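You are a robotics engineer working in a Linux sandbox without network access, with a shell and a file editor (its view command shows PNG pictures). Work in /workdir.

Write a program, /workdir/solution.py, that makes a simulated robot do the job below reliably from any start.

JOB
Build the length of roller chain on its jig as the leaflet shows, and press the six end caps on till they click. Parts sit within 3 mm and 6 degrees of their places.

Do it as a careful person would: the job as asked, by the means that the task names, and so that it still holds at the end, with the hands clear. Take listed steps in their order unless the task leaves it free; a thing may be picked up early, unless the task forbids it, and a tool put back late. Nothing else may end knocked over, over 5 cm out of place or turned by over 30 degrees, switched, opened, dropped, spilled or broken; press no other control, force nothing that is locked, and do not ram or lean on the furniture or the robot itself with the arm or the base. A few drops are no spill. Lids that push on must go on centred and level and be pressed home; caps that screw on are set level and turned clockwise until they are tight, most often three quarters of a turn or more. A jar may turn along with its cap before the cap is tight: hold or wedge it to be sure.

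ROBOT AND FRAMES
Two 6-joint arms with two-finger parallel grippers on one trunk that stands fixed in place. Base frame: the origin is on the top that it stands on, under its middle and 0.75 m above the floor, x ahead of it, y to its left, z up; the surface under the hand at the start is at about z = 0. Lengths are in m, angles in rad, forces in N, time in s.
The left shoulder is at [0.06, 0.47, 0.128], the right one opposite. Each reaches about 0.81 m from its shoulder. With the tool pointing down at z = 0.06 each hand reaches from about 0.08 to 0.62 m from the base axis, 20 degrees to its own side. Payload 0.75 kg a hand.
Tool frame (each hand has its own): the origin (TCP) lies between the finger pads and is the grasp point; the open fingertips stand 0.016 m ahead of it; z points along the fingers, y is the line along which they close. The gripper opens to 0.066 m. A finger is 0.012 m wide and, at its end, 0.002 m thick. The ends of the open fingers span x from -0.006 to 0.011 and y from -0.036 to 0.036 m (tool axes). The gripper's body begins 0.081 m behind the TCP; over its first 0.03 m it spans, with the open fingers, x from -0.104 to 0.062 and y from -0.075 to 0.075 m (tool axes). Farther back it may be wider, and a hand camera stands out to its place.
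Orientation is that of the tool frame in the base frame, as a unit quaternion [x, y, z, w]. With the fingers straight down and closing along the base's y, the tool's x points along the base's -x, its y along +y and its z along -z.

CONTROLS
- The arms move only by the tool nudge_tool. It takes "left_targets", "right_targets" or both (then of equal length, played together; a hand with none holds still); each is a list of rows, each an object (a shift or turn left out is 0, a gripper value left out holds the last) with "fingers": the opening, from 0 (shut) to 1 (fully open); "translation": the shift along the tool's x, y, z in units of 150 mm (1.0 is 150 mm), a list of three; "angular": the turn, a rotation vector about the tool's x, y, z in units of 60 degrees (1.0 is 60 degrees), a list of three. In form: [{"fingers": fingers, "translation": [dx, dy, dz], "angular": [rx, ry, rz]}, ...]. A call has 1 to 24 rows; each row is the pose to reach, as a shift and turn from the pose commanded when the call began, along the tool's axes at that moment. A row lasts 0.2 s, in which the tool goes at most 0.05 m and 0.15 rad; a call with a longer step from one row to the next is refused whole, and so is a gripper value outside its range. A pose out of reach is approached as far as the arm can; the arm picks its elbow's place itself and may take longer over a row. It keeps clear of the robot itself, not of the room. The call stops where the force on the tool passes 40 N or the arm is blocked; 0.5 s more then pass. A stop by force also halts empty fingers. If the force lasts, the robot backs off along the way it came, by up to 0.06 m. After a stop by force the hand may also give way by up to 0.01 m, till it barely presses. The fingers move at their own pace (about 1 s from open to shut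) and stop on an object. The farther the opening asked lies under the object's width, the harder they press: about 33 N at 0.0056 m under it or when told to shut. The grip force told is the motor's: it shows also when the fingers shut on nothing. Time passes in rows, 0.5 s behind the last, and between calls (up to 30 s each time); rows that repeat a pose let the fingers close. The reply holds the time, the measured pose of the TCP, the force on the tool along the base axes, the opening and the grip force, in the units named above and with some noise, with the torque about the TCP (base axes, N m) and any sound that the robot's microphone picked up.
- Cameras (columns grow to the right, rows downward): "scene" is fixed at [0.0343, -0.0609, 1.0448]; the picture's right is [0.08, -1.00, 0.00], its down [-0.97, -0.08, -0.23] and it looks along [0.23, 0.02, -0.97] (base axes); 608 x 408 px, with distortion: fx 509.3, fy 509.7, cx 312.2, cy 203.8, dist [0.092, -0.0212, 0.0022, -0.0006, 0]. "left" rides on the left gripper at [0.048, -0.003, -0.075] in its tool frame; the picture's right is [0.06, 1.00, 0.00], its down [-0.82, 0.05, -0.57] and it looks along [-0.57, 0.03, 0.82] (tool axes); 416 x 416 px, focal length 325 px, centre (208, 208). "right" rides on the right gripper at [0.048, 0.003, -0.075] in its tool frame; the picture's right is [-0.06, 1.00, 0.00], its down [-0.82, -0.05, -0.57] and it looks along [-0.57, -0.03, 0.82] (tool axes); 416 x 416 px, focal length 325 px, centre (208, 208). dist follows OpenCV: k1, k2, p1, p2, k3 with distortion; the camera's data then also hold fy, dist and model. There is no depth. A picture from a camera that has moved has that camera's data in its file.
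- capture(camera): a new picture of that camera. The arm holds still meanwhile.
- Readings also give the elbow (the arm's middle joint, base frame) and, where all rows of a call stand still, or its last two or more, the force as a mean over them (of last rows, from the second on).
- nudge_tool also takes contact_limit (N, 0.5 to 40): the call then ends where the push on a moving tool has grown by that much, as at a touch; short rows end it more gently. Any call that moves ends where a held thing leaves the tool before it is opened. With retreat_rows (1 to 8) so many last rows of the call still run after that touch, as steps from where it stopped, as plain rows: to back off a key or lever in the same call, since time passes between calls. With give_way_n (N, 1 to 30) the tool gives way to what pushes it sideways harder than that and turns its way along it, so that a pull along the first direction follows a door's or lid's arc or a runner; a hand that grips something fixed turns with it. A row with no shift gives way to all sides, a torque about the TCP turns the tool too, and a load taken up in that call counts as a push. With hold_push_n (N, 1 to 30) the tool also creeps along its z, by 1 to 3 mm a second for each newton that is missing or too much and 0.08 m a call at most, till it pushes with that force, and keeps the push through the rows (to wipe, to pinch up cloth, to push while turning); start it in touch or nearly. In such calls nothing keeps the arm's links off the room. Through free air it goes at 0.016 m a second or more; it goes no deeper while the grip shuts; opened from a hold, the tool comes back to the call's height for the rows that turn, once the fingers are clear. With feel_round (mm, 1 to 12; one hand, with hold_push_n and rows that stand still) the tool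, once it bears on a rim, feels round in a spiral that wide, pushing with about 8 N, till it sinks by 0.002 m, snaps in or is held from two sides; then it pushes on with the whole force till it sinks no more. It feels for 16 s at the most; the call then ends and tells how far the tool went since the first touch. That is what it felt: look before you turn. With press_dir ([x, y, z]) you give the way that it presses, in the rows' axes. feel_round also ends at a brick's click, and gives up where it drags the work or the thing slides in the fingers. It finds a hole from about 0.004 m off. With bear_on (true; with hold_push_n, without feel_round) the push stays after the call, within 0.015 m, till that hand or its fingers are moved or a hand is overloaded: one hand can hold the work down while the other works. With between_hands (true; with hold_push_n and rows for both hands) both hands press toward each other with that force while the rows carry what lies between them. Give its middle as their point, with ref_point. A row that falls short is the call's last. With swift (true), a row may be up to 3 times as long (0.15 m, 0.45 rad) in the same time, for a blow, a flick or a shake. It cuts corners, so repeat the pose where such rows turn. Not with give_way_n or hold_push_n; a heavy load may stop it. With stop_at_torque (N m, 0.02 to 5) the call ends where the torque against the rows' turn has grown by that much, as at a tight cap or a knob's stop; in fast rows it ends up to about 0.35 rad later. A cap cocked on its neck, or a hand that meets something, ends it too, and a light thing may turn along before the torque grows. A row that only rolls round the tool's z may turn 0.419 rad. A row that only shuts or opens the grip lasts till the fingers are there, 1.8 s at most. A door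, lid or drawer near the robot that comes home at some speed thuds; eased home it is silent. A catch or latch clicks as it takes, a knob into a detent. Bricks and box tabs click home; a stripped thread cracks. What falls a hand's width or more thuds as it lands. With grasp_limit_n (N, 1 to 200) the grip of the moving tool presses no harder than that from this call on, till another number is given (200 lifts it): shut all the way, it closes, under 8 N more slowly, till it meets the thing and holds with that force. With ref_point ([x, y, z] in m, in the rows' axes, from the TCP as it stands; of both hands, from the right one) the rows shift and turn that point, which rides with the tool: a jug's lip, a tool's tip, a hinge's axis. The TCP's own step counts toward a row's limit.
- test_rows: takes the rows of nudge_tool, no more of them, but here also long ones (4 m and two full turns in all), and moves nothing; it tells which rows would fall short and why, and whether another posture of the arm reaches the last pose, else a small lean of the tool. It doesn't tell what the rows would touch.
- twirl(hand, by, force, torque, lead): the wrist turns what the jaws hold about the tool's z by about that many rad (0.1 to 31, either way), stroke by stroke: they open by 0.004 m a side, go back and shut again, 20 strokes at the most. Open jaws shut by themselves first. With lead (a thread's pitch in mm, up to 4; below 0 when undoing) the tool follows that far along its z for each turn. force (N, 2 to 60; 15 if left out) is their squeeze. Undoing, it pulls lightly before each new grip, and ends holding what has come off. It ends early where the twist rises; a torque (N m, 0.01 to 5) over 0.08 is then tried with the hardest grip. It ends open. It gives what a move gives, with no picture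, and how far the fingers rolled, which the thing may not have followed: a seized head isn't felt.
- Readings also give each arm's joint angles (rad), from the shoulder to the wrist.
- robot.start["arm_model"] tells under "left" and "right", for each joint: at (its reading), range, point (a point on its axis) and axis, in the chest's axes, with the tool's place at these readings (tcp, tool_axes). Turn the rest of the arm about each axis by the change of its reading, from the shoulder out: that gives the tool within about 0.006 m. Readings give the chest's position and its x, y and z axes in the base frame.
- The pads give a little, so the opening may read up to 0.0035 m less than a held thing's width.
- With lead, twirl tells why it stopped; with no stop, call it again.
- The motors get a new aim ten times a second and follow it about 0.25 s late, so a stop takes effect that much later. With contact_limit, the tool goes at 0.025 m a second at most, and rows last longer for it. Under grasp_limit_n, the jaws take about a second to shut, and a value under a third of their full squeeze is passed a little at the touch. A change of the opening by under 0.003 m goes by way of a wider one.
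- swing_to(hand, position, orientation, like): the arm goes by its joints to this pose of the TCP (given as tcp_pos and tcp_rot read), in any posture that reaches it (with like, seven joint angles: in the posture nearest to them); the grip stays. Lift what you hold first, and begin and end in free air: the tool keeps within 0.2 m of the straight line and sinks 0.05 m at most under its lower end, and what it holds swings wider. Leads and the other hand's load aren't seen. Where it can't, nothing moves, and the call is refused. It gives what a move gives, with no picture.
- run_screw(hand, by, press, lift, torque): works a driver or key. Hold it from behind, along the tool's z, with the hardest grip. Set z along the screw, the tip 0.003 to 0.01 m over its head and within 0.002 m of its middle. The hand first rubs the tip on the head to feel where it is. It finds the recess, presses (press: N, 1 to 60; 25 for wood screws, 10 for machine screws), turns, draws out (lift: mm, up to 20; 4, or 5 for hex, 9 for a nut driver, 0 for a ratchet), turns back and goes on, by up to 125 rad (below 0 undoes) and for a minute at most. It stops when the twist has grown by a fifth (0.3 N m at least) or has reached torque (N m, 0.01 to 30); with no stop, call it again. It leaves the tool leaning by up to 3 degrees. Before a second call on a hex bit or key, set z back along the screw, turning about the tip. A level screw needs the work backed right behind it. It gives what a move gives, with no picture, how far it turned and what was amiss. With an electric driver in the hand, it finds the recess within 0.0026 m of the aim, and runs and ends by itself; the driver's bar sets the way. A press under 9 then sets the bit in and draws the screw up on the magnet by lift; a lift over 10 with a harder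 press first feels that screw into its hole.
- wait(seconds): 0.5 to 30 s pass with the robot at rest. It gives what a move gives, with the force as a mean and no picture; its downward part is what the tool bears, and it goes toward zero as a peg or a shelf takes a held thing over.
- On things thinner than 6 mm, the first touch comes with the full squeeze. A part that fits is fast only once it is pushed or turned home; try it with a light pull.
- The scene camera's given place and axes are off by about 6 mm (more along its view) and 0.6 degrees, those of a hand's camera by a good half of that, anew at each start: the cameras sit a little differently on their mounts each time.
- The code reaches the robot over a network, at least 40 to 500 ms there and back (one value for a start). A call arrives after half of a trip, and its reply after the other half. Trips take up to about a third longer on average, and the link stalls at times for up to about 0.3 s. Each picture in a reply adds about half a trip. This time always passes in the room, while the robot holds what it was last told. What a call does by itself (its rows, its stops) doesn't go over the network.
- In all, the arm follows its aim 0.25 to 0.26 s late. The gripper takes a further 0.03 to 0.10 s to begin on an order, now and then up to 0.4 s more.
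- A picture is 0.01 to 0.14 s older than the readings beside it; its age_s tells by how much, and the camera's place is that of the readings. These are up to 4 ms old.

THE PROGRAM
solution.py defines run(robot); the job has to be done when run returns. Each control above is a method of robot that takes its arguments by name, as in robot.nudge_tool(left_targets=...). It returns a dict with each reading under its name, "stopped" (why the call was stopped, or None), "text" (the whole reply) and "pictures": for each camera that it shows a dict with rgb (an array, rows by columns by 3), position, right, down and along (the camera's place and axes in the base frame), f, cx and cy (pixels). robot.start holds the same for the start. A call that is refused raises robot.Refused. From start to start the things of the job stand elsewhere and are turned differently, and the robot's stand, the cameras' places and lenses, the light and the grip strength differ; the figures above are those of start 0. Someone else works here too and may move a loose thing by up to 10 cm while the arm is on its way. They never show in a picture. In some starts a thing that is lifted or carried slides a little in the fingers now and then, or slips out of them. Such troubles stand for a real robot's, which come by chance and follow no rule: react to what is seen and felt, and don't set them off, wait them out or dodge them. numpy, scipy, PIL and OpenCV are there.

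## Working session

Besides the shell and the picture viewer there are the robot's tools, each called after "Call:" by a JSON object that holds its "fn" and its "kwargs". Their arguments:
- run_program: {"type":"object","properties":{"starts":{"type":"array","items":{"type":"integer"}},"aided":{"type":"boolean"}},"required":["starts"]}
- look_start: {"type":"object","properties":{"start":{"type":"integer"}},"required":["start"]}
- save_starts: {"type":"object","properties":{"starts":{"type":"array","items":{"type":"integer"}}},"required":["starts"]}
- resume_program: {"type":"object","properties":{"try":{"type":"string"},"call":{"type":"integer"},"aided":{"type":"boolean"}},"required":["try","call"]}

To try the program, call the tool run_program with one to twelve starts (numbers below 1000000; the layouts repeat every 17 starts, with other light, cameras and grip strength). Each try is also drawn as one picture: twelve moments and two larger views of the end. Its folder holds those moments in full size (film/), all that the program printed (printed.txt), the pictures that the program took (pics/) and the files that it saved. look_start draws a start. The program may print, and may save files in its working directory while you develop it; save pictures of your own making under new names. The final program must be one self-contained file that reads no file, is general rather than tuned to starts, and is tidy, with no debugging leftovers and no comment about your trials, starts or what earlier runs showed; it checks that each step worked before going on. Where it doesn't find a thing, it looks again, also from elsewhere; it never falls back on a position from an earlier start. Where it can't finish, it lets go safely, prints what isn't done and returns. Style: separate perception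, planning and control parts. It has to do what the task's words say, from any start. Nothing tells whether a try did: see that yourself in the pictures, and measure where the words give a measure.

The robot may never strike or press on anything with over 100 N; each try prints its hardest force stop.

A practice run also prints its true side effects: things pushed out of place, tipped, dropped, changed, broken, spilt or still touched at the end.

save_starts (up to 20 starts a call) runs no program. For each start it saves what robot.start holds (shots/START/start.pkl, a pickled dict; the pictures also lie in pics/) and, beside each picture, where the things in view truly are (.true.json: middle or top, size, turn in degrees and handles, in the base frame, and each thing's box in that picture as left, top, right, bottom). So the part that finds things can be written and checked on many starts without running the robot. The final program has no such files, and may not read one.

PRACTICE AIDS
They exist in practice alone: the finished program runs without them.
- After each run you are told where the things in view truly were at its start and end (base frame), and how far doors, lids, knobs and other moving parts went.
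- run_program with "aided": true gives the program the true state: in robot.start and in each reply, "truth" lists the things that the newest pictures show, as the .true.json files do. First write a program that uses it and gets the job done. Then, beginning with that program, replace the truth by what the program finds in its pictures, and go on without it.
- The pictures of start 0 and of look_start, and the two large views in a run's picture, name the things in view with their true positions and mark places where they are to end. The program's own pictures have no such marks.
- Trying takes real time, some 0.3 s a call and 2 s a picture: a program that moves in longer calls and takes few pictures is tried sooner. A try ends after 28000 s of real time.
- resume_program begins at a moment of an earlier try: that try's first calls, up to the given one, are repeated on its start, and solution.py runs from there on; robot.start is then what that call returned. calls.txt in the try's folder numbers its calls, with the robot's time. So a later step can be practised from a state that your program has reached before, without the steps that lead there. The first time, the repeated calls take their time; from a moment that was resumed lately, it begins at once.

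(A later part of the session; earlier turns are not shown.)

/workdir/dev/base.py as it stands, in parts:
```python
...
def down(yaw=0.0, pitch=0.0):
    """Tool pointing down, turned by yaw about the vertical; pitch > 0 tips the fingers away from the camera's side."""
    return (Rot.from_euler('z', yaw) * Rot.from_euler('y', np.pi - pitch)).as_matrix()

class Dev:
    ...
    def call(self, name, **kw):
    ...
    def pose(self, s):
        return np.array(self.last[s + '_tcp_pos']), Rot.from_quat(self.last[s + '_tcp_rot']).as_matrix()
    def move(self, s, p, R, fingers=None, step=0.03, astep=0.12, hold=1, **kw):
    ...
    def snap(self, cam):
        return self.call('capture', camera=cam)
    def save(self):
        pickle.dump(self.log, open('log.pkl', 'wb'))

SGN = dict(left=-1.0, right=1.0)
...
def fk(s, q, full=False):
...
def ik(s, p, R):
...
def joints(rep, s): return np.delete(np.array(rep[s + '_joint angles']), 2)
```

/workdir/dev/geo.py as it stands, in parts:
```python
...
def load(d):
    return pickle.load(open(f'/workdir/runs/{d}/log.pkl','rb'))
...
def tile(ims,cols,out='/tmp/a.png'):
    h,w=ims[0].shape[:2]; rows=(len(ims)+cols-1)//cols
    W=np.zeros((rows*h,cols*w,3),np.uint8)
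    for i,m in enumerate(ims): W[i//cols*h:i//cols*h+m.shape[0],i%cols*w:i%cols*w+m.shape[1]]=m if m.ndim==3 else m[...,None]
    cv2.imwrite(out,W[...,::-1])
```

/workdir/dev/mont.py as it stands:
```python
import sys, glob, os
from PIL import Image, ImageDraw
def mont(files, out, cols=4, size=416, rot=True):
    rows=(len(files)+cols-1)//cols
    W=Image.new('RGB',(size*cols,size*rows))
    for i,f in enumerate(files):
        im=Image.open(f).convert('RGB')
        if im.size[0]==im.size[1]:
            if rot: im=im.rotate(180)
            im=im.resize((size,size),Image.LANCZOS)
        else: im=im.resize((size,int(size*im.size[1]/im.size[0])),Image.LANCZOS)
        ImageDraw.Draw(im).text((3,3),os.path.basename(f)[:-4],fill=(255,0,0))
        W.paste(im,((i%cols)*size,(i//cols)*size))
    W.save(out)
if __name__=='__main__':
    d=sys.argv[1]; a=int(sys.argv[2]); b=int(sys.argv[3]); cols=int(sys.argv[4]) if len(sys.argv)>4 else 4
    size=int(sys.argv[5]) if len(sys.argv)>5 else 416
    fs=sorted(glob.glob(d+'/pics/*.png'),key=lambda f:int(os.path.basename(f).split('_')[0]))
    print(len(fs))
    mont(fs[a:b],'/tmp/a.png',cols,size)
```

View /tmp/a.png

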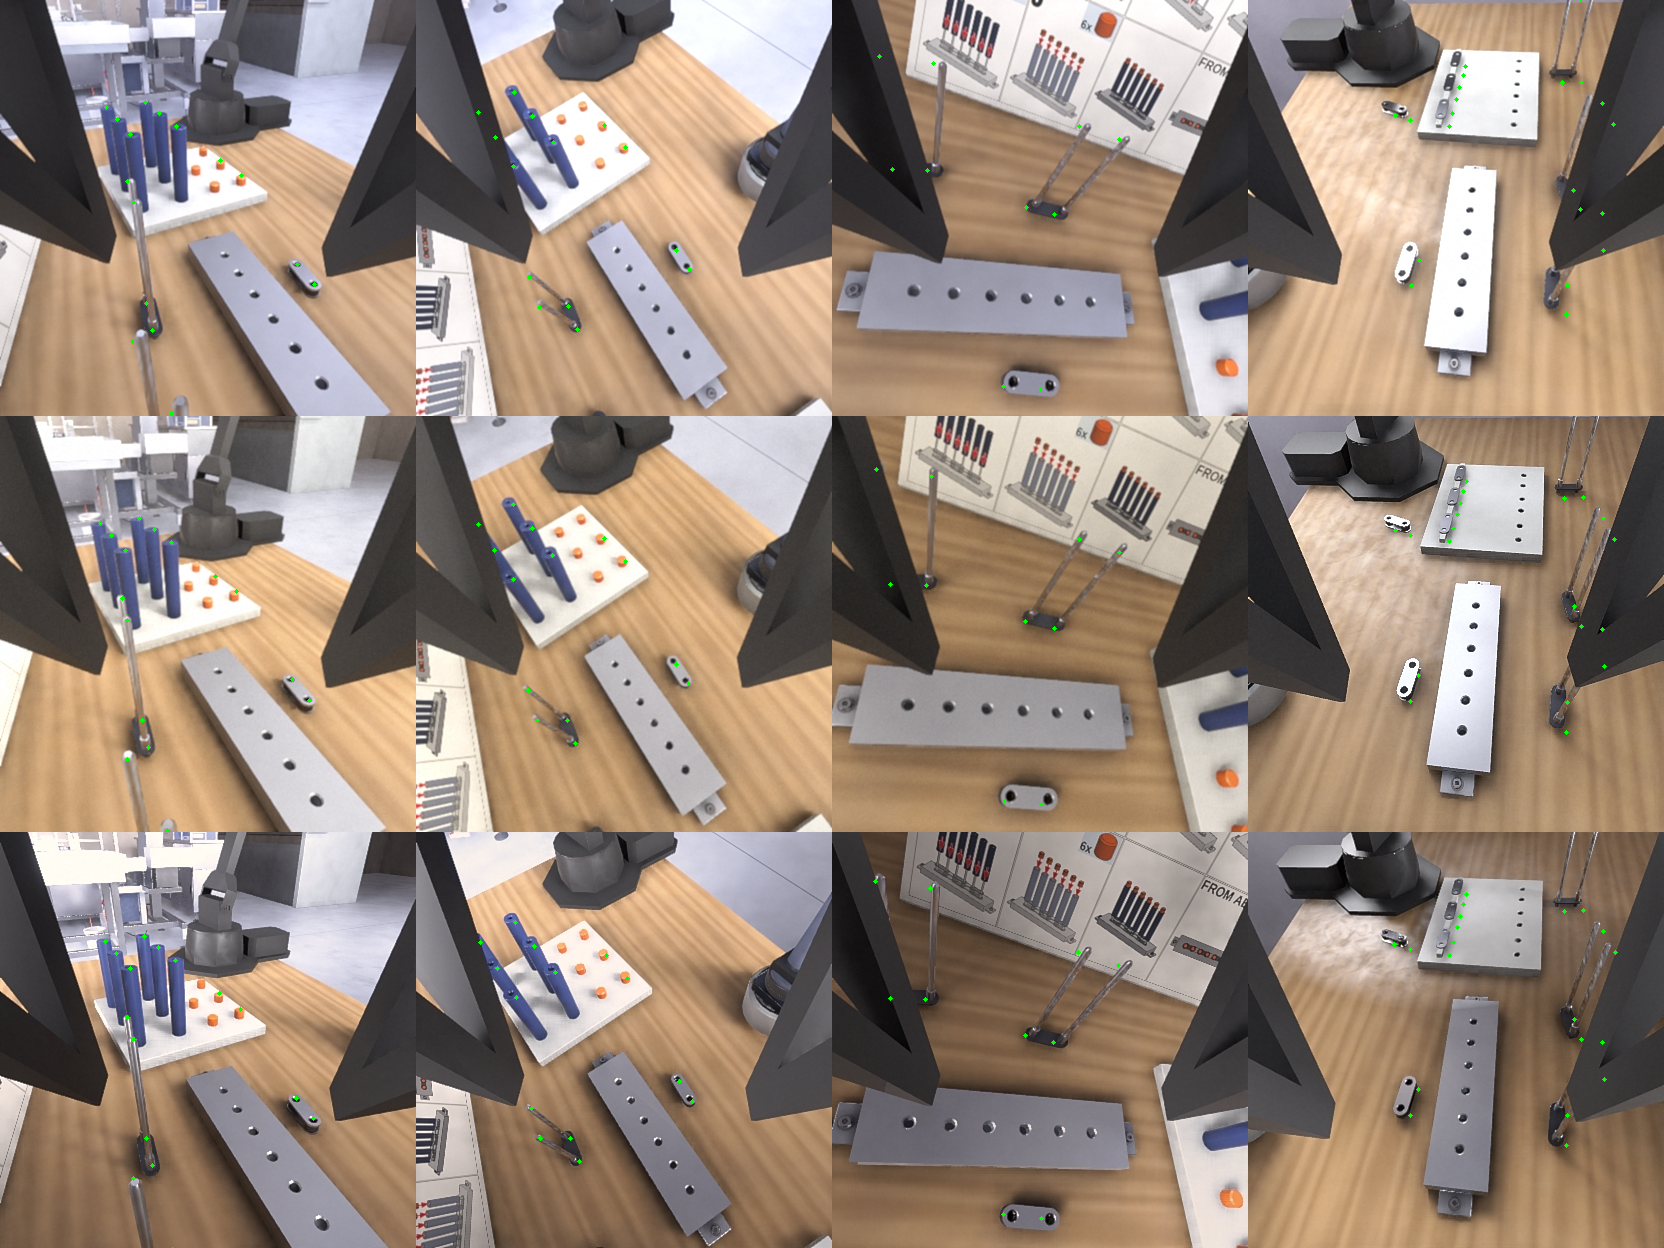

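```bash
cd /workdir; cat > /tmp/t.py <<'E'
import sys; sys.path.insert(0,'/workdir/dev')
from geo import *
from base import *
np.set_printoptions(suppress=True,linewidth=200,precision=1)
for d,s in [('005_start10','left'),('005_start27','right'),('005_start44','right')]:
    L=load(d)
    r=L[0][2]; p=np.array(r[s+'_tcp_pos']); R=Rot.from_quat(r[s+'_tcp_rot']).as_matrix(); qp=joints(r,s)
    print(d,s)
    k=0
    for n,kw,r in L[1:]:
        if n!='nudge_tool' or s+'_targets' not in kw: continue
        row=kw[s+'_targets'][-1]
        p=p+R@np.array(row['translation'])*0.15; R=R@Rot.from_rotvec(np.array(row['angular'])*np.pi/3).as_matrix()
        q=joints(r,s); qc=ik(s,p,R)
        k+=1
        if k<22: print(np.round((q-qp)*1000).astype(int), None if qc is None else (qc-q)*1000, np.array(r[s+'_ft_force']), r['time'], (fk(s,q)[0]-r[s+'_tcp_pos'])*1000)
        qp=q
E
python3 /tmp/t.py
```

```text
005_start10 left
[  -31   178  -495   126   314 -2143] [ -1.8  11.2 -14.1   6.4   7.3  -4.9] [-10.1  11.7  -8.4] 7.1 [ 0.2  0.3 -0.1]
[-216 -192  499  158 -150  330] [  0.9 -15.2   6.6   5.   -5.7   4. ] [10.2 -8.3  3.3] 9.7 [ 0.   0.  -0.5]
[   6  -16  106   98 -353 -515] [  1.5 -12.1  -1.7   5.1   3.5  -5.4] [ 8.  -6.9  2.2] 12.2 [-0.  -0.1 -0.1]
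[  42  -96  -54 -244  173  126] [  4.2 -13.7  -1.8  -5.4  -2.8   5. ] [-0.9  1.5 -5.4] 14.4 [-0.2 -0.  -0.5]
[250  86 -52 -54 -80  61] [-0.6  3.6 -3.6 -2.6 -7.5  2.6] [-5.3  7.9 -5.5] 16.5 [-0.1 -0.3 -0.5]
[-330 -191  337  139  -80 -129] [  0.2 -14.5  10.1  -0.8  -2.2   3.3] [ 8.  -5.8  3.7] 18.6 [0. 0. 0.]
[ 281   70 -187 -120  -40  192] [ 0.8 -0.6 -3.9 -1.1 -3.6  2.4] [-5.7  7.1 -4.4] 20.7 [ 0.1  0.2 -0.6]
[-471 -326  555  494 -133    1] [-3.7 -5.2  1.1 -2.1  3.5  2.4] [ 7.5 -4.8  2.4] 23.5 [-0.1 -0.1 -0.5]
[ 276  412 -890 -326  698  630] [  7.2  19.5 -25.9  -6.8   9.1   8.4] [-6.6  6.5 -6.7] 25.8 [-0.3 -0.2 -0.2]
[ 508  185 -136 -505 -164 -376] [ -0.1   7.  -10.9   1.1   2.3  -0.6] [-3.3 11.  -6.7] 28.8 [-0.  -0.  -0.8]
[  50 -754 1043   33 -571  726] [-1.2 -6.7 10.5  5.2 -8.9  3.4] [ 3.  -6.5  5.1] 31.3 [ 0.2 -0.  -0.3]
[-337  459 -488  353  210 -524] [  1.6  13.1 -14.2   2.9   3.2   2.4] [-5.3  7.2 -5.2] 33.5 [-0.1  0.2 -0.3]
[ -92  399 -574   31  373 -539] [-1.   8.  -6.2  3.6 -3.9 -2. ] [-9.8 10.9 -6. ] 35.8 [ 0.   0.6 -0.1]
[ 277 -605  520 -351 -110  741] [-4.5 -2.3 -4.3  2.5  8.9 -2.7] [ 5.3 -8.1  4.6] 38.5 [ 0.   0.3 -0.3]
[   0  546 -941  -26  424 -638] [-1.3 -0.7 10.5  1.6 -8.   0.1] [ -6.6  13.6 -14.4] 41.1 [ 0.1  0.1 -0.4]
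[ 96 -84 368 -26 -71 631] [ -2.3 -11.7   1.8  10.9  -2.7   1.8] [  6.2 -12.6   6.7] 43.4 [ 0.3  0.3 -0.3]
[-139  -38  318  330 -266  449] [ -3.9 -13.4   2.3   8.8   1.6   3. ] [  7.3 -12.5   3.6] 45.9 [-0.1 -0.1 -0.3]
[  59 -220  305 -176 -427 -545] [ -1.9 -11.4   1.7   6.3  -0.7  -8.4] [ 5.5 -9.5  2.8] 48.6 [-0.4 -0.1 -0.5]
[ 168 -435  384 -184  -52  346] [-0.2 -5.   8.5  5.1  1.3 -1.8] [ 3.4 -7.   4. ] 50.7 [0.2 0.  0.1]
[-175  417 -455  238  281   21] [-8.4  7.6 -9.7  5.1 -2.1  0.7] [-4.3  7.6 -5.8] 52.8 [-0.3  0.3 -0.2]
[ 216 -139    5  -79   41  506] [-5.4 -9.7 -9.2  8.   4.6  0.4] [ 1.5 -3.1 -2.4] 55.0 [ 0.1 -0.1 -0.1]
005_start27 right
[-648 -535  307    9  213 -637] [ 8.1 -2.6 -5.5 -9.   4.7  3.1] [ 4.3  1.7 -0.3] 2.8 [-0.3  0.1 -0.4]
[  299   133   260   511  -457 -1495] [ 2.3 12.4 -4.9  2.5  1.6  2.6] [-0.3 -1.   2.6] 88.7 [-0.5  0.1 -0.8]
[  715   862 -1308  -469   551   539] [-2.2 -5.2 10.3  2.5 -7.  -1.4] [ -9.6 -16.7  -8.4] 91.3 [ 0.1 -0.2  0.3]
[-504 -586  767  403 -260   84] [ -1.  -12.    0.9   3.    1.8  -1.9] [8.5 6.1 4.7] 93.7 [-0.5  0.  -0.5]
[ 270 -122  -32 -396   33 -400] [ -5.5 -11.1  -6.4   5.1   0.5  -7.3] [ 2.4  2.5 -1.8] 96.2 [-0.  -0.1 -0.3]
[ -19  309  -49  143 -157   10] [ -2.4   7.3 -12.1   5.1   2.8  -2.5] [-7.9 -8.8 -5.1] 98.3 [-0.1 -0.1 -0.2]
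[ -91 -531  370   14  -21  480] [-4.1 -2.2  0.4  4.2  2.5  0.9] [5.7 5.2 5.2] 100.7 [0.2 0.2 0. ]
[ -22  642 -734  207  363   74] [-3.9  3.4 -5.8  4.8  3.4  1.2] [-10.8  -8.9  -8.2] 102.6 [-0.1 -0.  -0.4]
[  69 -801 1115  -28 -639  263] [-6.8 -6.9  2.3  8.2  6.7 -4. ] [5.7 4.2 3.9] 104.8 [ 0.4 -0.2 -0.4]
[   95  1030 -1307  -111   683  -235] [-6.   4.4 -5.5  6.6  3.8 -8.4] [ -9.4 -11.3  -6. ] 107.1 [-0.7 -0.  -0.1]
[ 329 -838 1157 -449 -655  445] [ -2.1 -11.9   6.3   9.   -4.   -7. ] [3.5 6.9 2.7] 109.3 [ 0.5 -0.2 -0.3]
[-555  430 -557  517  341 -754] [ -1.2   9.1 -10.5   6.2   2.7  -3.3] [-8.8 -5.7 -6.1] 111.5 [ 0.4 -0.5 -0.1]
[ 522   61  -21 -327  -42  949] [ -7.8   9.8 -16.6  12.4   5.   -4.9] [-3.3 -8.1 -2.7] 113.6 [ 0.  -0.5 -0.3]
[  88 -231  103 -139  -70 -218] [ -8.9 -11.7   1.6  12.6  -2.2  -5.6] [ 3.  10.2  6.1] 115.5 [-0.3  0.   0.2]
[-255 -225  477  255 -445 -332] [ -8.1  -9.4  -0.1  15.7   3.3 -10.4] [4.1 7.9 3.6] 117.3 [-0.3 -0.1 -0.4]
[ 127  459 -653  -89  525  622] [ -2.1   9.  -16.7  10.   10.7  -0.5] [ -5.1 -10.4  -5.4] 119.7 [ 0.1  0.2 -0.1]
[ -40 -427  490  118 -357  -21] [-10.2  -9.    2.   16.1   1.4 -11.5] [2.9 8.3 3.4] 121.6 [ 0.3  0.2 -0.1]
[ -65  558 -864  -85  684 -786] [-1.8  5.4 -9.9  8.2  5.2 -3.2] [ -6.6 -11.5  -8.9] 124.3 [ 0.6 -0.4  0.3]
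[ 212 -661  861 -243 -613  304] [-8.8 -8.7  2.1 13.  -1.4 -9.7] [2.1 7.1 5.4] 126.7 [-0.  -0.  -0.6]
[ -44  441 -344 -101  173 -387] [ -4.8   5.1 -10.3   4.3   1.9  -8.7] [-4.  -8.9 -4.4] 128.8 [ 0.4 -0.   0. ]
[-209  -98  197  490  -75  757] [ -7.3 -11.6   3.4  11.2  -0.3  -2.6] [6.3 9.5 3.3] 131.9 [-0.5  0.2 -0. ]
005_start44 right
[-656 -543  317    8  206 -642] [ 15.1   0.4  -8.5 -10.    9.7   6.1] [5.8 0.6 2.4] 2.9 [ 0.1 -0.3 -0.5]
[  309   138   252   510  -451 -1480] [ 2.3 13.8 -5.7 -0.7  5.5 -2.5] [-1.2  0.   2.7] 103.5 [-0.2  0.2 -0.7]
[  716   869 -1308  -476   554   525] [ -2.4 -18.8  30.8   5.5 -16.2  -3.1] [ -8.8 -16.9  -9. ] 106.6 [-0.2 -0.3 -0.3]
[-514 -590  765  413 -253   80] [  1.2 -18.3   9.9   3.4  -4.2  -1.9] [9.6 5.6 5.1] 109.6 [ 0.  -0.  -0.5]
[ 274 -134  -26 -398   21 -392] [-0.5 -7.5 -0.1  2.9 -1.5 -7.2] [7.3 7.3 6.9] 112.6 [ 0.1  0.1 -0.8]
[ -13  319  -44  133 -149    7] [-2.   9.7 -8.9 10.8 -6.4 -0.9] [-7.  -8.8 -3.3] 115.2 [ 0.  -0.2 -0.3]
[ -91 -530  368   26  -36  485] [-4.7 -5.5  5.9  3.1 -0.5  1.9] [6.1 6.2 4.7] 118.0 [-0.1  0.1 -0.3]
[ -28  630 -719  201  364   73] [-4.7  5.2 -8.8  8.5  3.2 -2.7] [-9.  -8.8 -8.1] 120.4 [-0.1  0.  -0.5]
[  56 -800 1107  -11 -633  241] [ 4.2  2.1 -6.3  0.6  5.5  5.5] [6.9 4.3 3.7] 123.1 [-0.3 -0.  -0.1]
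[  111  1047 -1330  -127   691  -218] [  0.1   9.2 -16.6   6.9   8.9   0.2] [-11.9 -13.2  -7.6] 125.9 [-0.3  0.1  0.2]
[ 341 -841 1152 -449 -651  455] [ -4.3 -14.   19.1   6.6 -13.7  -0.5] [3.8 8.1 3.8] 128.5 [-0.   0.   0.1]
[-575  424 -533  521  328 -766] [ 2.   3.3  1.   4.4 -6.5 -3.1] [-8.8 -6.8 -4.8] 131.1 [ 0.4 -0.5  0.3]
[ 533   61  -31 -327  -35  951] [-8.   4.7 -3.1  9.4 -7.4 -0.5] [-3.7 -9.1 -4.4] 133.7 [-0.3 -0.1  0.1]
[  78 -240  117 -134  -78 -209] [ -1.6 -10.3   6.8   3.1 -11.4  -5.1] [ 3.2 11.   5.6] 136.1 [ 0.2 -0.7 -0.4]
[-244 -215  461  241 -440 -332] [ -9.   -8.4  10.6  14.5  -8.5 -17.5] [4.6 8.1 3.6] 138.3 [-0.2  0.1 -0.6]
[ 122  462 -639  -82  516  611] [ -1.9   3.3 -10.    7.1   5.1   0.5] [ -5.3 -10.5  -5.4] 141.0 [-0.5 -0.2 -0.8]
[ -38 -436  487  118 -356  -15] [-13.  -11.3   6.7  16.5   1.8 -16.8] [3.6 8.3 3.8] 143.4 [-0.2  0.3 -0.6]
[ -67  560 -859  -87  690 -788] [-1.7  3.9 -7.8  8.7  1.3 -7.5] [ -7.2 -12.5  -8.4] 146.6 [ 0.2 -0.5 -0.5]
[ 212 -658  852 -234 -616  294] [ -9.5 -10.8   6.    7.4  -2.7  -3.5] [3.8 7.1 5.5] 149.2 [-0.3  0.1 -0.4]
[ -44  438 -344 -117  179 -374] [-7.1  4.7 -6.   8.5 -2.5 -5.8] [-3.1 -9.4 -6.3] 151.8 [ 0.1 -0.6 -0.3]
[-211  -94  202  503  -82  758] [ -7.4 -15.2   6.4  11.4  -1.8  -7.1] [5.  8.9 2.9] 155.3 [-0.2  0.1 -0.5]
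```

```bash
cd /workdir; cat > /tmp/t.py <<'E'
import sys; sys.path.insert(0,'/workdir/dev')
from geo import *
def crop(f,x,y,w,k=None):
    im=cv2.imread('/workdir/runs/003_start3/pics/'+f+'.png')[::-1,::-1,::-1]
    c=im[max(0,y-w//2):y+w//2,max(0,x-w//2):x+w//2]
    return cv2.resize(c,(500,500),interpolation=cv2.INTER_CUBIC)
tile([crop('042_left',235,215,150),crop('031_left',222,328,110),crop('056_left',222,296,150),crop('017_left',310,295,130),crop('052_left',223,270,170),crop('085_right',188,268,130)],3)
E
python3 /tmp/t.py
```

```text
(no output)
```

View /tmp/a.png

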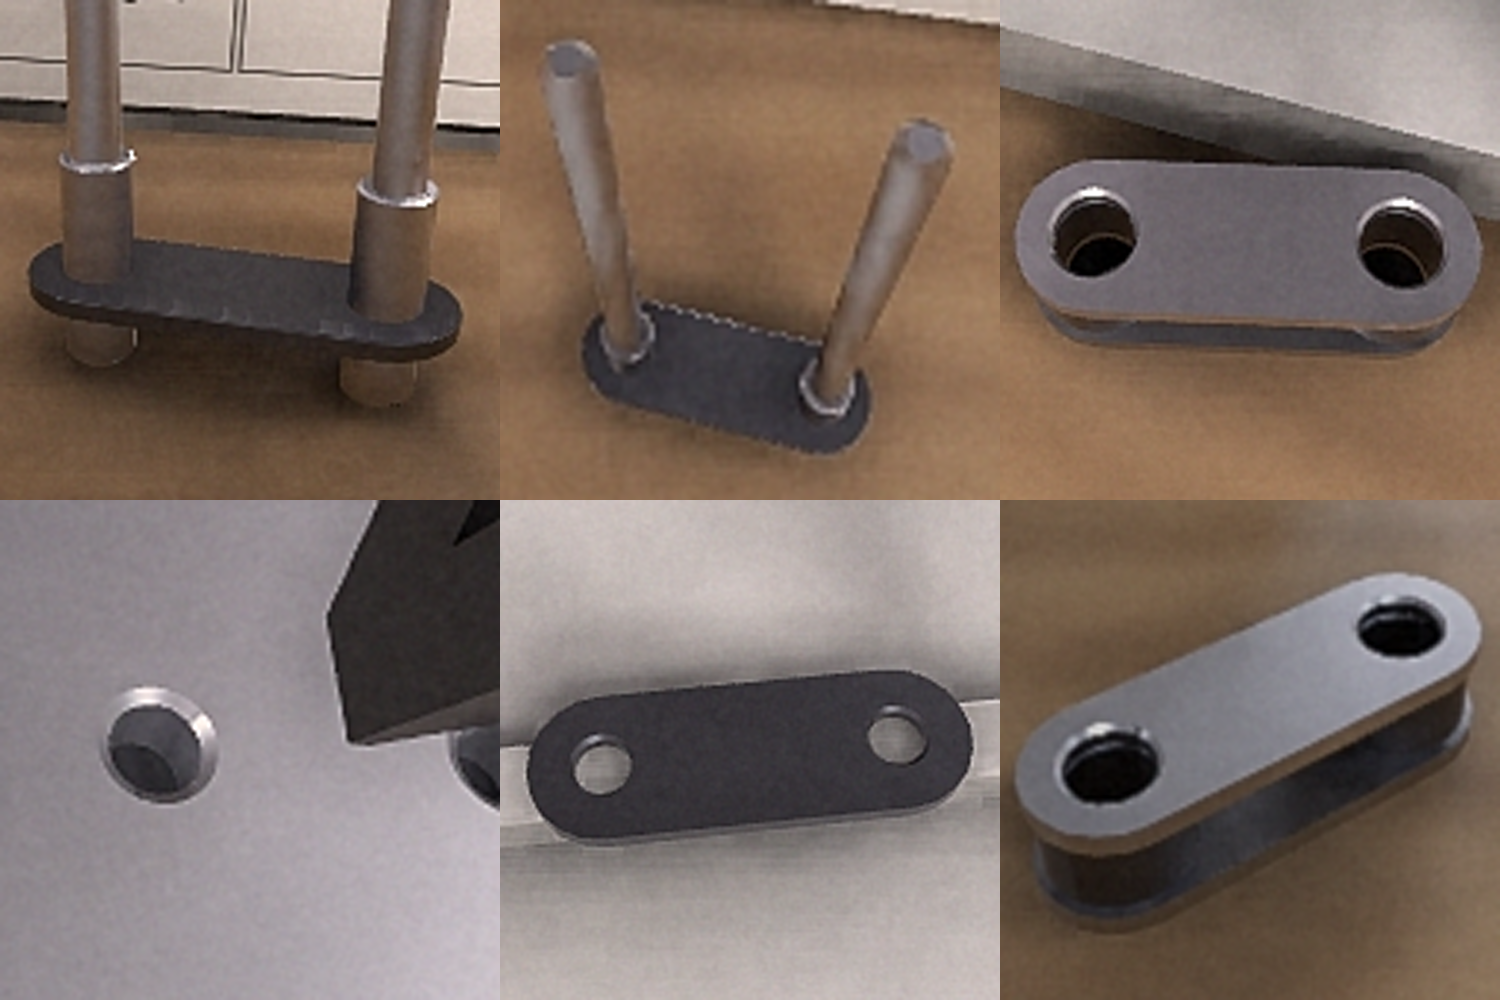

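```bash
cd /workdir; cat > dev/e3.py <<'E'
def run(robot):
    d = Dev(robot)
    d.move('left', [0.3, 0.3, 0.25], down())
    d.move('right', [0.3, -0.3, 0.25], down())
    for s in ['left', 'right']:
        g = SGN[s]
        d.move(s, [0.33, -0.05 * g + 0.02, 0.18], down(0, 0.7))
        for f in [1, 0.75, 0.5, 0.25, 0.0]:
            d.call('nudge_tool', **{s + '_targets': [dict(fingers=f)] * 4})
            d.snap(s)
        d.move(s, [0.3, -0.3 * g, 0.25], down(), fingers=0.5)
    # the right camera looks at the left hand
    d.move('right', [0.27, -0.12, 0.3], down(np.pi / 2, 0.95), fingers=1)
    for yaw in [0, -0.78, -1.57, -2.35, -3.14]:
        d.move('left', [0.27, 0.17, 0.22], down(yaw))
        d.snap('right')
    d.move('right', [0.27, -0.02, 0.24], down(np.pi / 2, 0.95), fingers=1)
    for yaw in [-3.14, -2.35, -1.57, -0.78, 0]:
        d.move('left', [0.27, 0.15, 0.19], down(yaw))
        d.snap('right')
    d.move('right', [0.3, -0.3, 0.25], down())
    s = 'left'
    R = down(0, 0.7)
    p = np.array([0.26, 0.05, 0.2])
    d.move(s, p, R)
    def rel(v, n, hold, tag):
        p0, R0 = d.pose(s)
        t = R0.T @ np.array(v) / 1000 / 0.15
        rows = [dict(translation=list(t * (i + 1) / n)) for i in range(n)]
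        rows += [dict(rows[-1])] * hold
        rep = d.call('nudge_tool', left_targets=rows)
        print(tag, v, n, np.round((d.pose(s)[0] - p0) * 1000, 1), rep['left_ft_force'], rep['time'])
    for k in range(3):
        p0 = d.pose(s)[0]; d.call('wait', seconds=1.0); print('wait', np.round((d.pose(s)[0] - p0) * 1000, 1), d.last['left_ft_force'])
    for ax in range(3):
        for sg in [1, -1]:
            for k in range(6):
                v = [0, 0, 0]; v[ax] = sg
                rel(v, 1, 0, 'small')
    for ax in range(3):
        for sg in [1, -1]:
            for k in range(2):
                v = [0, 0, 0]; v[ax] = sg * 8
                rel(v, 6, 0, 'slow')
    for k in range(3):
        p0 = d.pose(s)[0]; d.call('wait', seconds=1.0); print('wait', np.round((d.pose(s)[0] - p0) * 1000, 1), d.last['left_ft_force'])
    d.save()
E
cat dev/base.py dev/e3.py > solution.py
```

```text
(no output)
```

Call:
{"fn": "run_program", "kwargs": {"starts": [10], "aided": true}}

```text
start 10: the program ran to its end; ended at 143 s after 104 calls; force stops 0; side effects: none; picture: runs/006_start10/film.png
truly, at the start (base frame, m): pin link middle [0.38, 0.145, 0.073], turned -80.0 degrees; outer plate middle [0.206, 0.423, 0.025], turned -92.0 degrees; pin link middle [0.357, 0.01, 0.073], turned 84.0 degrees; outer plate middle [0.203, 0.353, 0.025], turned -92.0 degrees; pin link middle [0.397, 0.409, 0.073], turned -178.0 degrees; outer plate middle [0.2, 0.283, 0.025], turned -92.0 degrees; inner link middle [0.115, 0.301, 0.007], turned -21.0 degrees; inner link middle [0.192, 0.026, 0.007], turned 85.0 degrees; conveyor roller middle [0.26, -0.17, 0.07], turned -87.0 degrees; conveyor roller middle [0.264, -0.234, 0.07], turned -87.0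 degrees; conveyor roller middle [0.267, -0.299, 0.07], turned -87.0 degrees; conveyor roller middle [0.32, -0.166, 0.07], turned -87.0 degrees; conveyor roller middle [0.323, -0.231, 0.07], turned -87.0 degrees; conveyor roller middle [0.327, -0.296, 0.07], turned -87.0 degrees; end cap middle [0.158, -0.176, 0.023], turned -87.0 degrees; end cap middle [0.162, -0.241, 0.023], turned -87.0 degrees
truly, at the end (base frame, m): pin link middle [0.38, 0.145, 0.073], turned -80.0 degrees; outer plate middle [0.206, 0.423, 0.025], turned -92.0 degrees; pin link middle [0.357, 0.01, 0.073], turned 84.0 degrees; outer plate middle [0.203, 0.353, 0.025], turned -92.0 degrees; pin link middle [0.397, 0.409, 0.073], turned -178.0 degrees; inner link middle [0.115, 0.301, 0.007], turned -21.0 degrees; inner link middle [0.192, 0.026, 0.007], turned 85.0 degrees; conveyor roller middle [0.26, -0.17, 0.07], turned -87.0 degrees; conveyor roller middle [0.264, -0.234, 0.07], turned -87.0 degrees; conveyor roller middle [0.267, -0.299, 0.07], turned -87.0 degrees; conveyor roller middle [0.32, -0.166, 0.07], turned -87.0 degrees; conveyor roller middle [0.323, -0.231, 0.07], turned -87.0 degrees; conveyor roller middle [0.327, -0.296, 0.07], turned -87.0 degrees; end cap middle [0.158, -0.176, 0.023], turned -87.0 degrees; end cap middle [0.162, -0.241, 0.023], turned -87.0 degrees; end cap middle [0.166, -0.305, 0.023], turned -87.0 degrees
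-1, 0, 0] 1 [ 0.  -0.2  0.1] [-1.4, 6.8, -2.9] 87.3
small [-1, 0, 0] 1 [ 0.  -0.1  0. ] [-0.8, 4.3, -1.3] 88.3
small [-1, 0, 0] 1 [-0.3 -0.3 -0.1] [0.7, 4.9, -0.7] 89.2
small [-1, 0, 0] 1 [-1.4 -0.6  0. ] [-0.6, 0.6, 0.1] 90.2
small [-1, 0, 0] 1 [-0.4 -0.1 -0.1] [0.7, -3.9, 2.3] 91.2
small [0, 1, 0] 1 [-0.3  0.1 -0.3] [2.3, -6.3, 1.5] 92.2
small [0, 1, 0] 1 [-0.6  0.1 -0.8] [1.6, -6.1, 1.5] 93.2
small [0, 1, 0] 1 [-0.3  1.5 -2. ] [1.7, -8.8, 2.0] 94.1
small [0, 1, 0] 1 [-0.2  1.1 -1.5] [2.2, -10.8, 2.7] 95.0
small [0, 1, 0] 1 [-0.1  0.3 -0.4] [2.3, -11.7, 2.8] 96.0
small [0, 1, 0] 1 [-0.1  0.9 -1. ] [1.6, -12.5, 1.6] 97.0
small [0, -1, 0] 1 [-0.1  0.2  0. ] [2.6, -8.3, 0.8] 97.9
small [0, -1, 0] 1 [0. 0. 0.] [0.8, -3.9, -0.6] 98.9
small [0, -1, 0] 1 [ 0.  -0.1  0.2] [-0.3, 2.2, -2.8] 99.9
small [0, -1, 0] 1 [0.  0.  0.2] [0.2, 1.7, -2.5] 100.8
small [0, -1, 0] 1 [ 0.  -0.6  1. ] [-0.8, 6.4, -3.6] 101.8
small [0, -1, 0] 1 [ 0.2 -0.3  0.4] [-1.4, 7.1, -4.3] 102.8
small [0, 0, 1] 1 [ 0.  -0.7  2.1] [-0.5, 7.7, -3.6] 103.7
small [0, 0, 1] 1 [ 0.1 -0.4  1.6] [-1.7, 8.7, -3.8] 104.7
small [0, 0, 1] 1 [ 0.  -0.1  0.2] [-0.5, 6.4, -3.9] 105.7
small [0, 0, 1] 1 [ 0.  -0.1  0.2] [-0.4, 6.0, -2.7] 106.6
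small [0, 0, 1] 1 [0.1 0.2 1. ] [-1.4, 7.9, -3.7] 107.6
small [0, 0, 1] 1 [ 0.  -0.3  2.1] [-1.1, 8.2, -5.6] 108.5
small [0, 0, -1] 1 [ 0.  -0.1  0.2] [-1.2, 2.1, -0.3] 109.5
small [0, 0, -1] 1 [ 0.  -0.1  0. ] [0.3, 2.6, -1.1] 110.5
small [0, 0, -1] 1 [-0.1 -0.2  0. ] [-0.2, -3.2, 1.5] 111.5
small [0, 0, -1] 1 [-0.1 -0.8 -0.2] [-0.6, 1.6, 1.4] 112.4
small [0, 0, -1] 1 [ 0.  -0.5 -0.1] [0.8, -3.7, 2.7] 113.4
small [0, 0, -1] 1 [ 0.2 -0.3  0. ] [0.0, -2.0, 2.5] 114.3
slow [8, 0, 0] 6 [ 5.3  0.6 -0.6] [-1.5, 4.2, 1.0] 116.3
slow [8, 0, 0] 6 [ 8.1  1.7 -2.1] [-3.4, 9.6, -1.6] 118.3
slow [-8, 0, 0] 6 [-4.4 -2.1  0.2] [1.5, -2.6, 0.9] 120.2
slow [-8, 0, 0] 6 [-7.5 -1.4 -0.8] [1.3, -5.5, 2.5] 122.2
slow [0, 8, 0] 6 [-2.3  7.9 -5.9] [1.3, -13.8, 1.1] 124.1
slow [0, 8, 0] 6 [-1.4  7.4  0. ] [2.0, -12.3, 1.8] 126.1
slow [0, -8, 0] 6 [ 0.7 -3.   5.5] [-0.5, 11.0, -3.6] 128.1
slow [0, -8, 0] 6 [ 1.5 -8.6  0.1] [-0.8, 10.4, -3.9] 130.0
slow [0, 0, 8] 6 [ 0.3 -0.1  5.6] [-0.6, 6.5, -5.0] 132.0
slow [0, 0, 8] 6 [-0.1  0.   5.6] [-0.9, 4.9, -5.3] 133.9
slow [0, 0, -8] 6 [-0.3 -2.4 -1.2] [0.4, -5.5, 4.0] 135.8
slow [0, 0, -8] 6 [-0.5  0.3 -6.4] [0.3, -3.8, 3.7] 137.8
wait [ 0.   0.2 -0.3] [0.1, -3.0, 2.9]
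wait [ 0.3  0.1 -0.3] [-0.3, -3.1, 2.7]
wait [ 0.   0.1 -0.3] [0.6, -3.0, 2.7]
```

```bash
cd /workdir; head -12 runs/006_start10/printed.txt; python3 dev/mont.py runs/006_start10 3 23 5 360
```

```text
wait [ 0.2 -0.4  0.5] [-1.5, 9.8, -3.3]
wait [0.  0.  0.1] [-0.4, 6.8, -1.1]
wait [ 0.  -0.1  0.1] [-0.6, 6.2, -1.6]
small [1, 0, 0] 1 [ 0.1 -0.1  0. ] [-1.1, 8.3, -2.0] 80.4
small [1, 0, 0] 1 [0.7 0.4 0.1] [-1.1, 4.5, -0.6] 81.4
small [1, 0, 0] 1 [0.5 0.2 0.1] [-0.7, 7.9, -2.7] 82.3
small [1, 0, 0] 1 [1.1 0.4 0.3] [-1.0, 5.5, -1.1] 83.3
small [1, 0, 0] 1 [ 1.5  0.2 -0.2] [-2.2, 9.5, -1.6] 84.3
small [1, 0, 0] 1 [0.6 0.1 0.3] [-1.7, 7.7, -2.2] 85.3
small [-1, 0, 0] 1 [ 0.1 -0.1  0.1] [-1.6, 7.9, -1.4] 86.3
small [-1, 0, 0] 1 [ 0.  -0.2  0.1] [-1.4, 6.8, -2.9] 87.3
small [-1, 0, 0] 1 [ 0.  -0.1  0. ] [-0.8, 4.3, -1.3] 88.3
23
```

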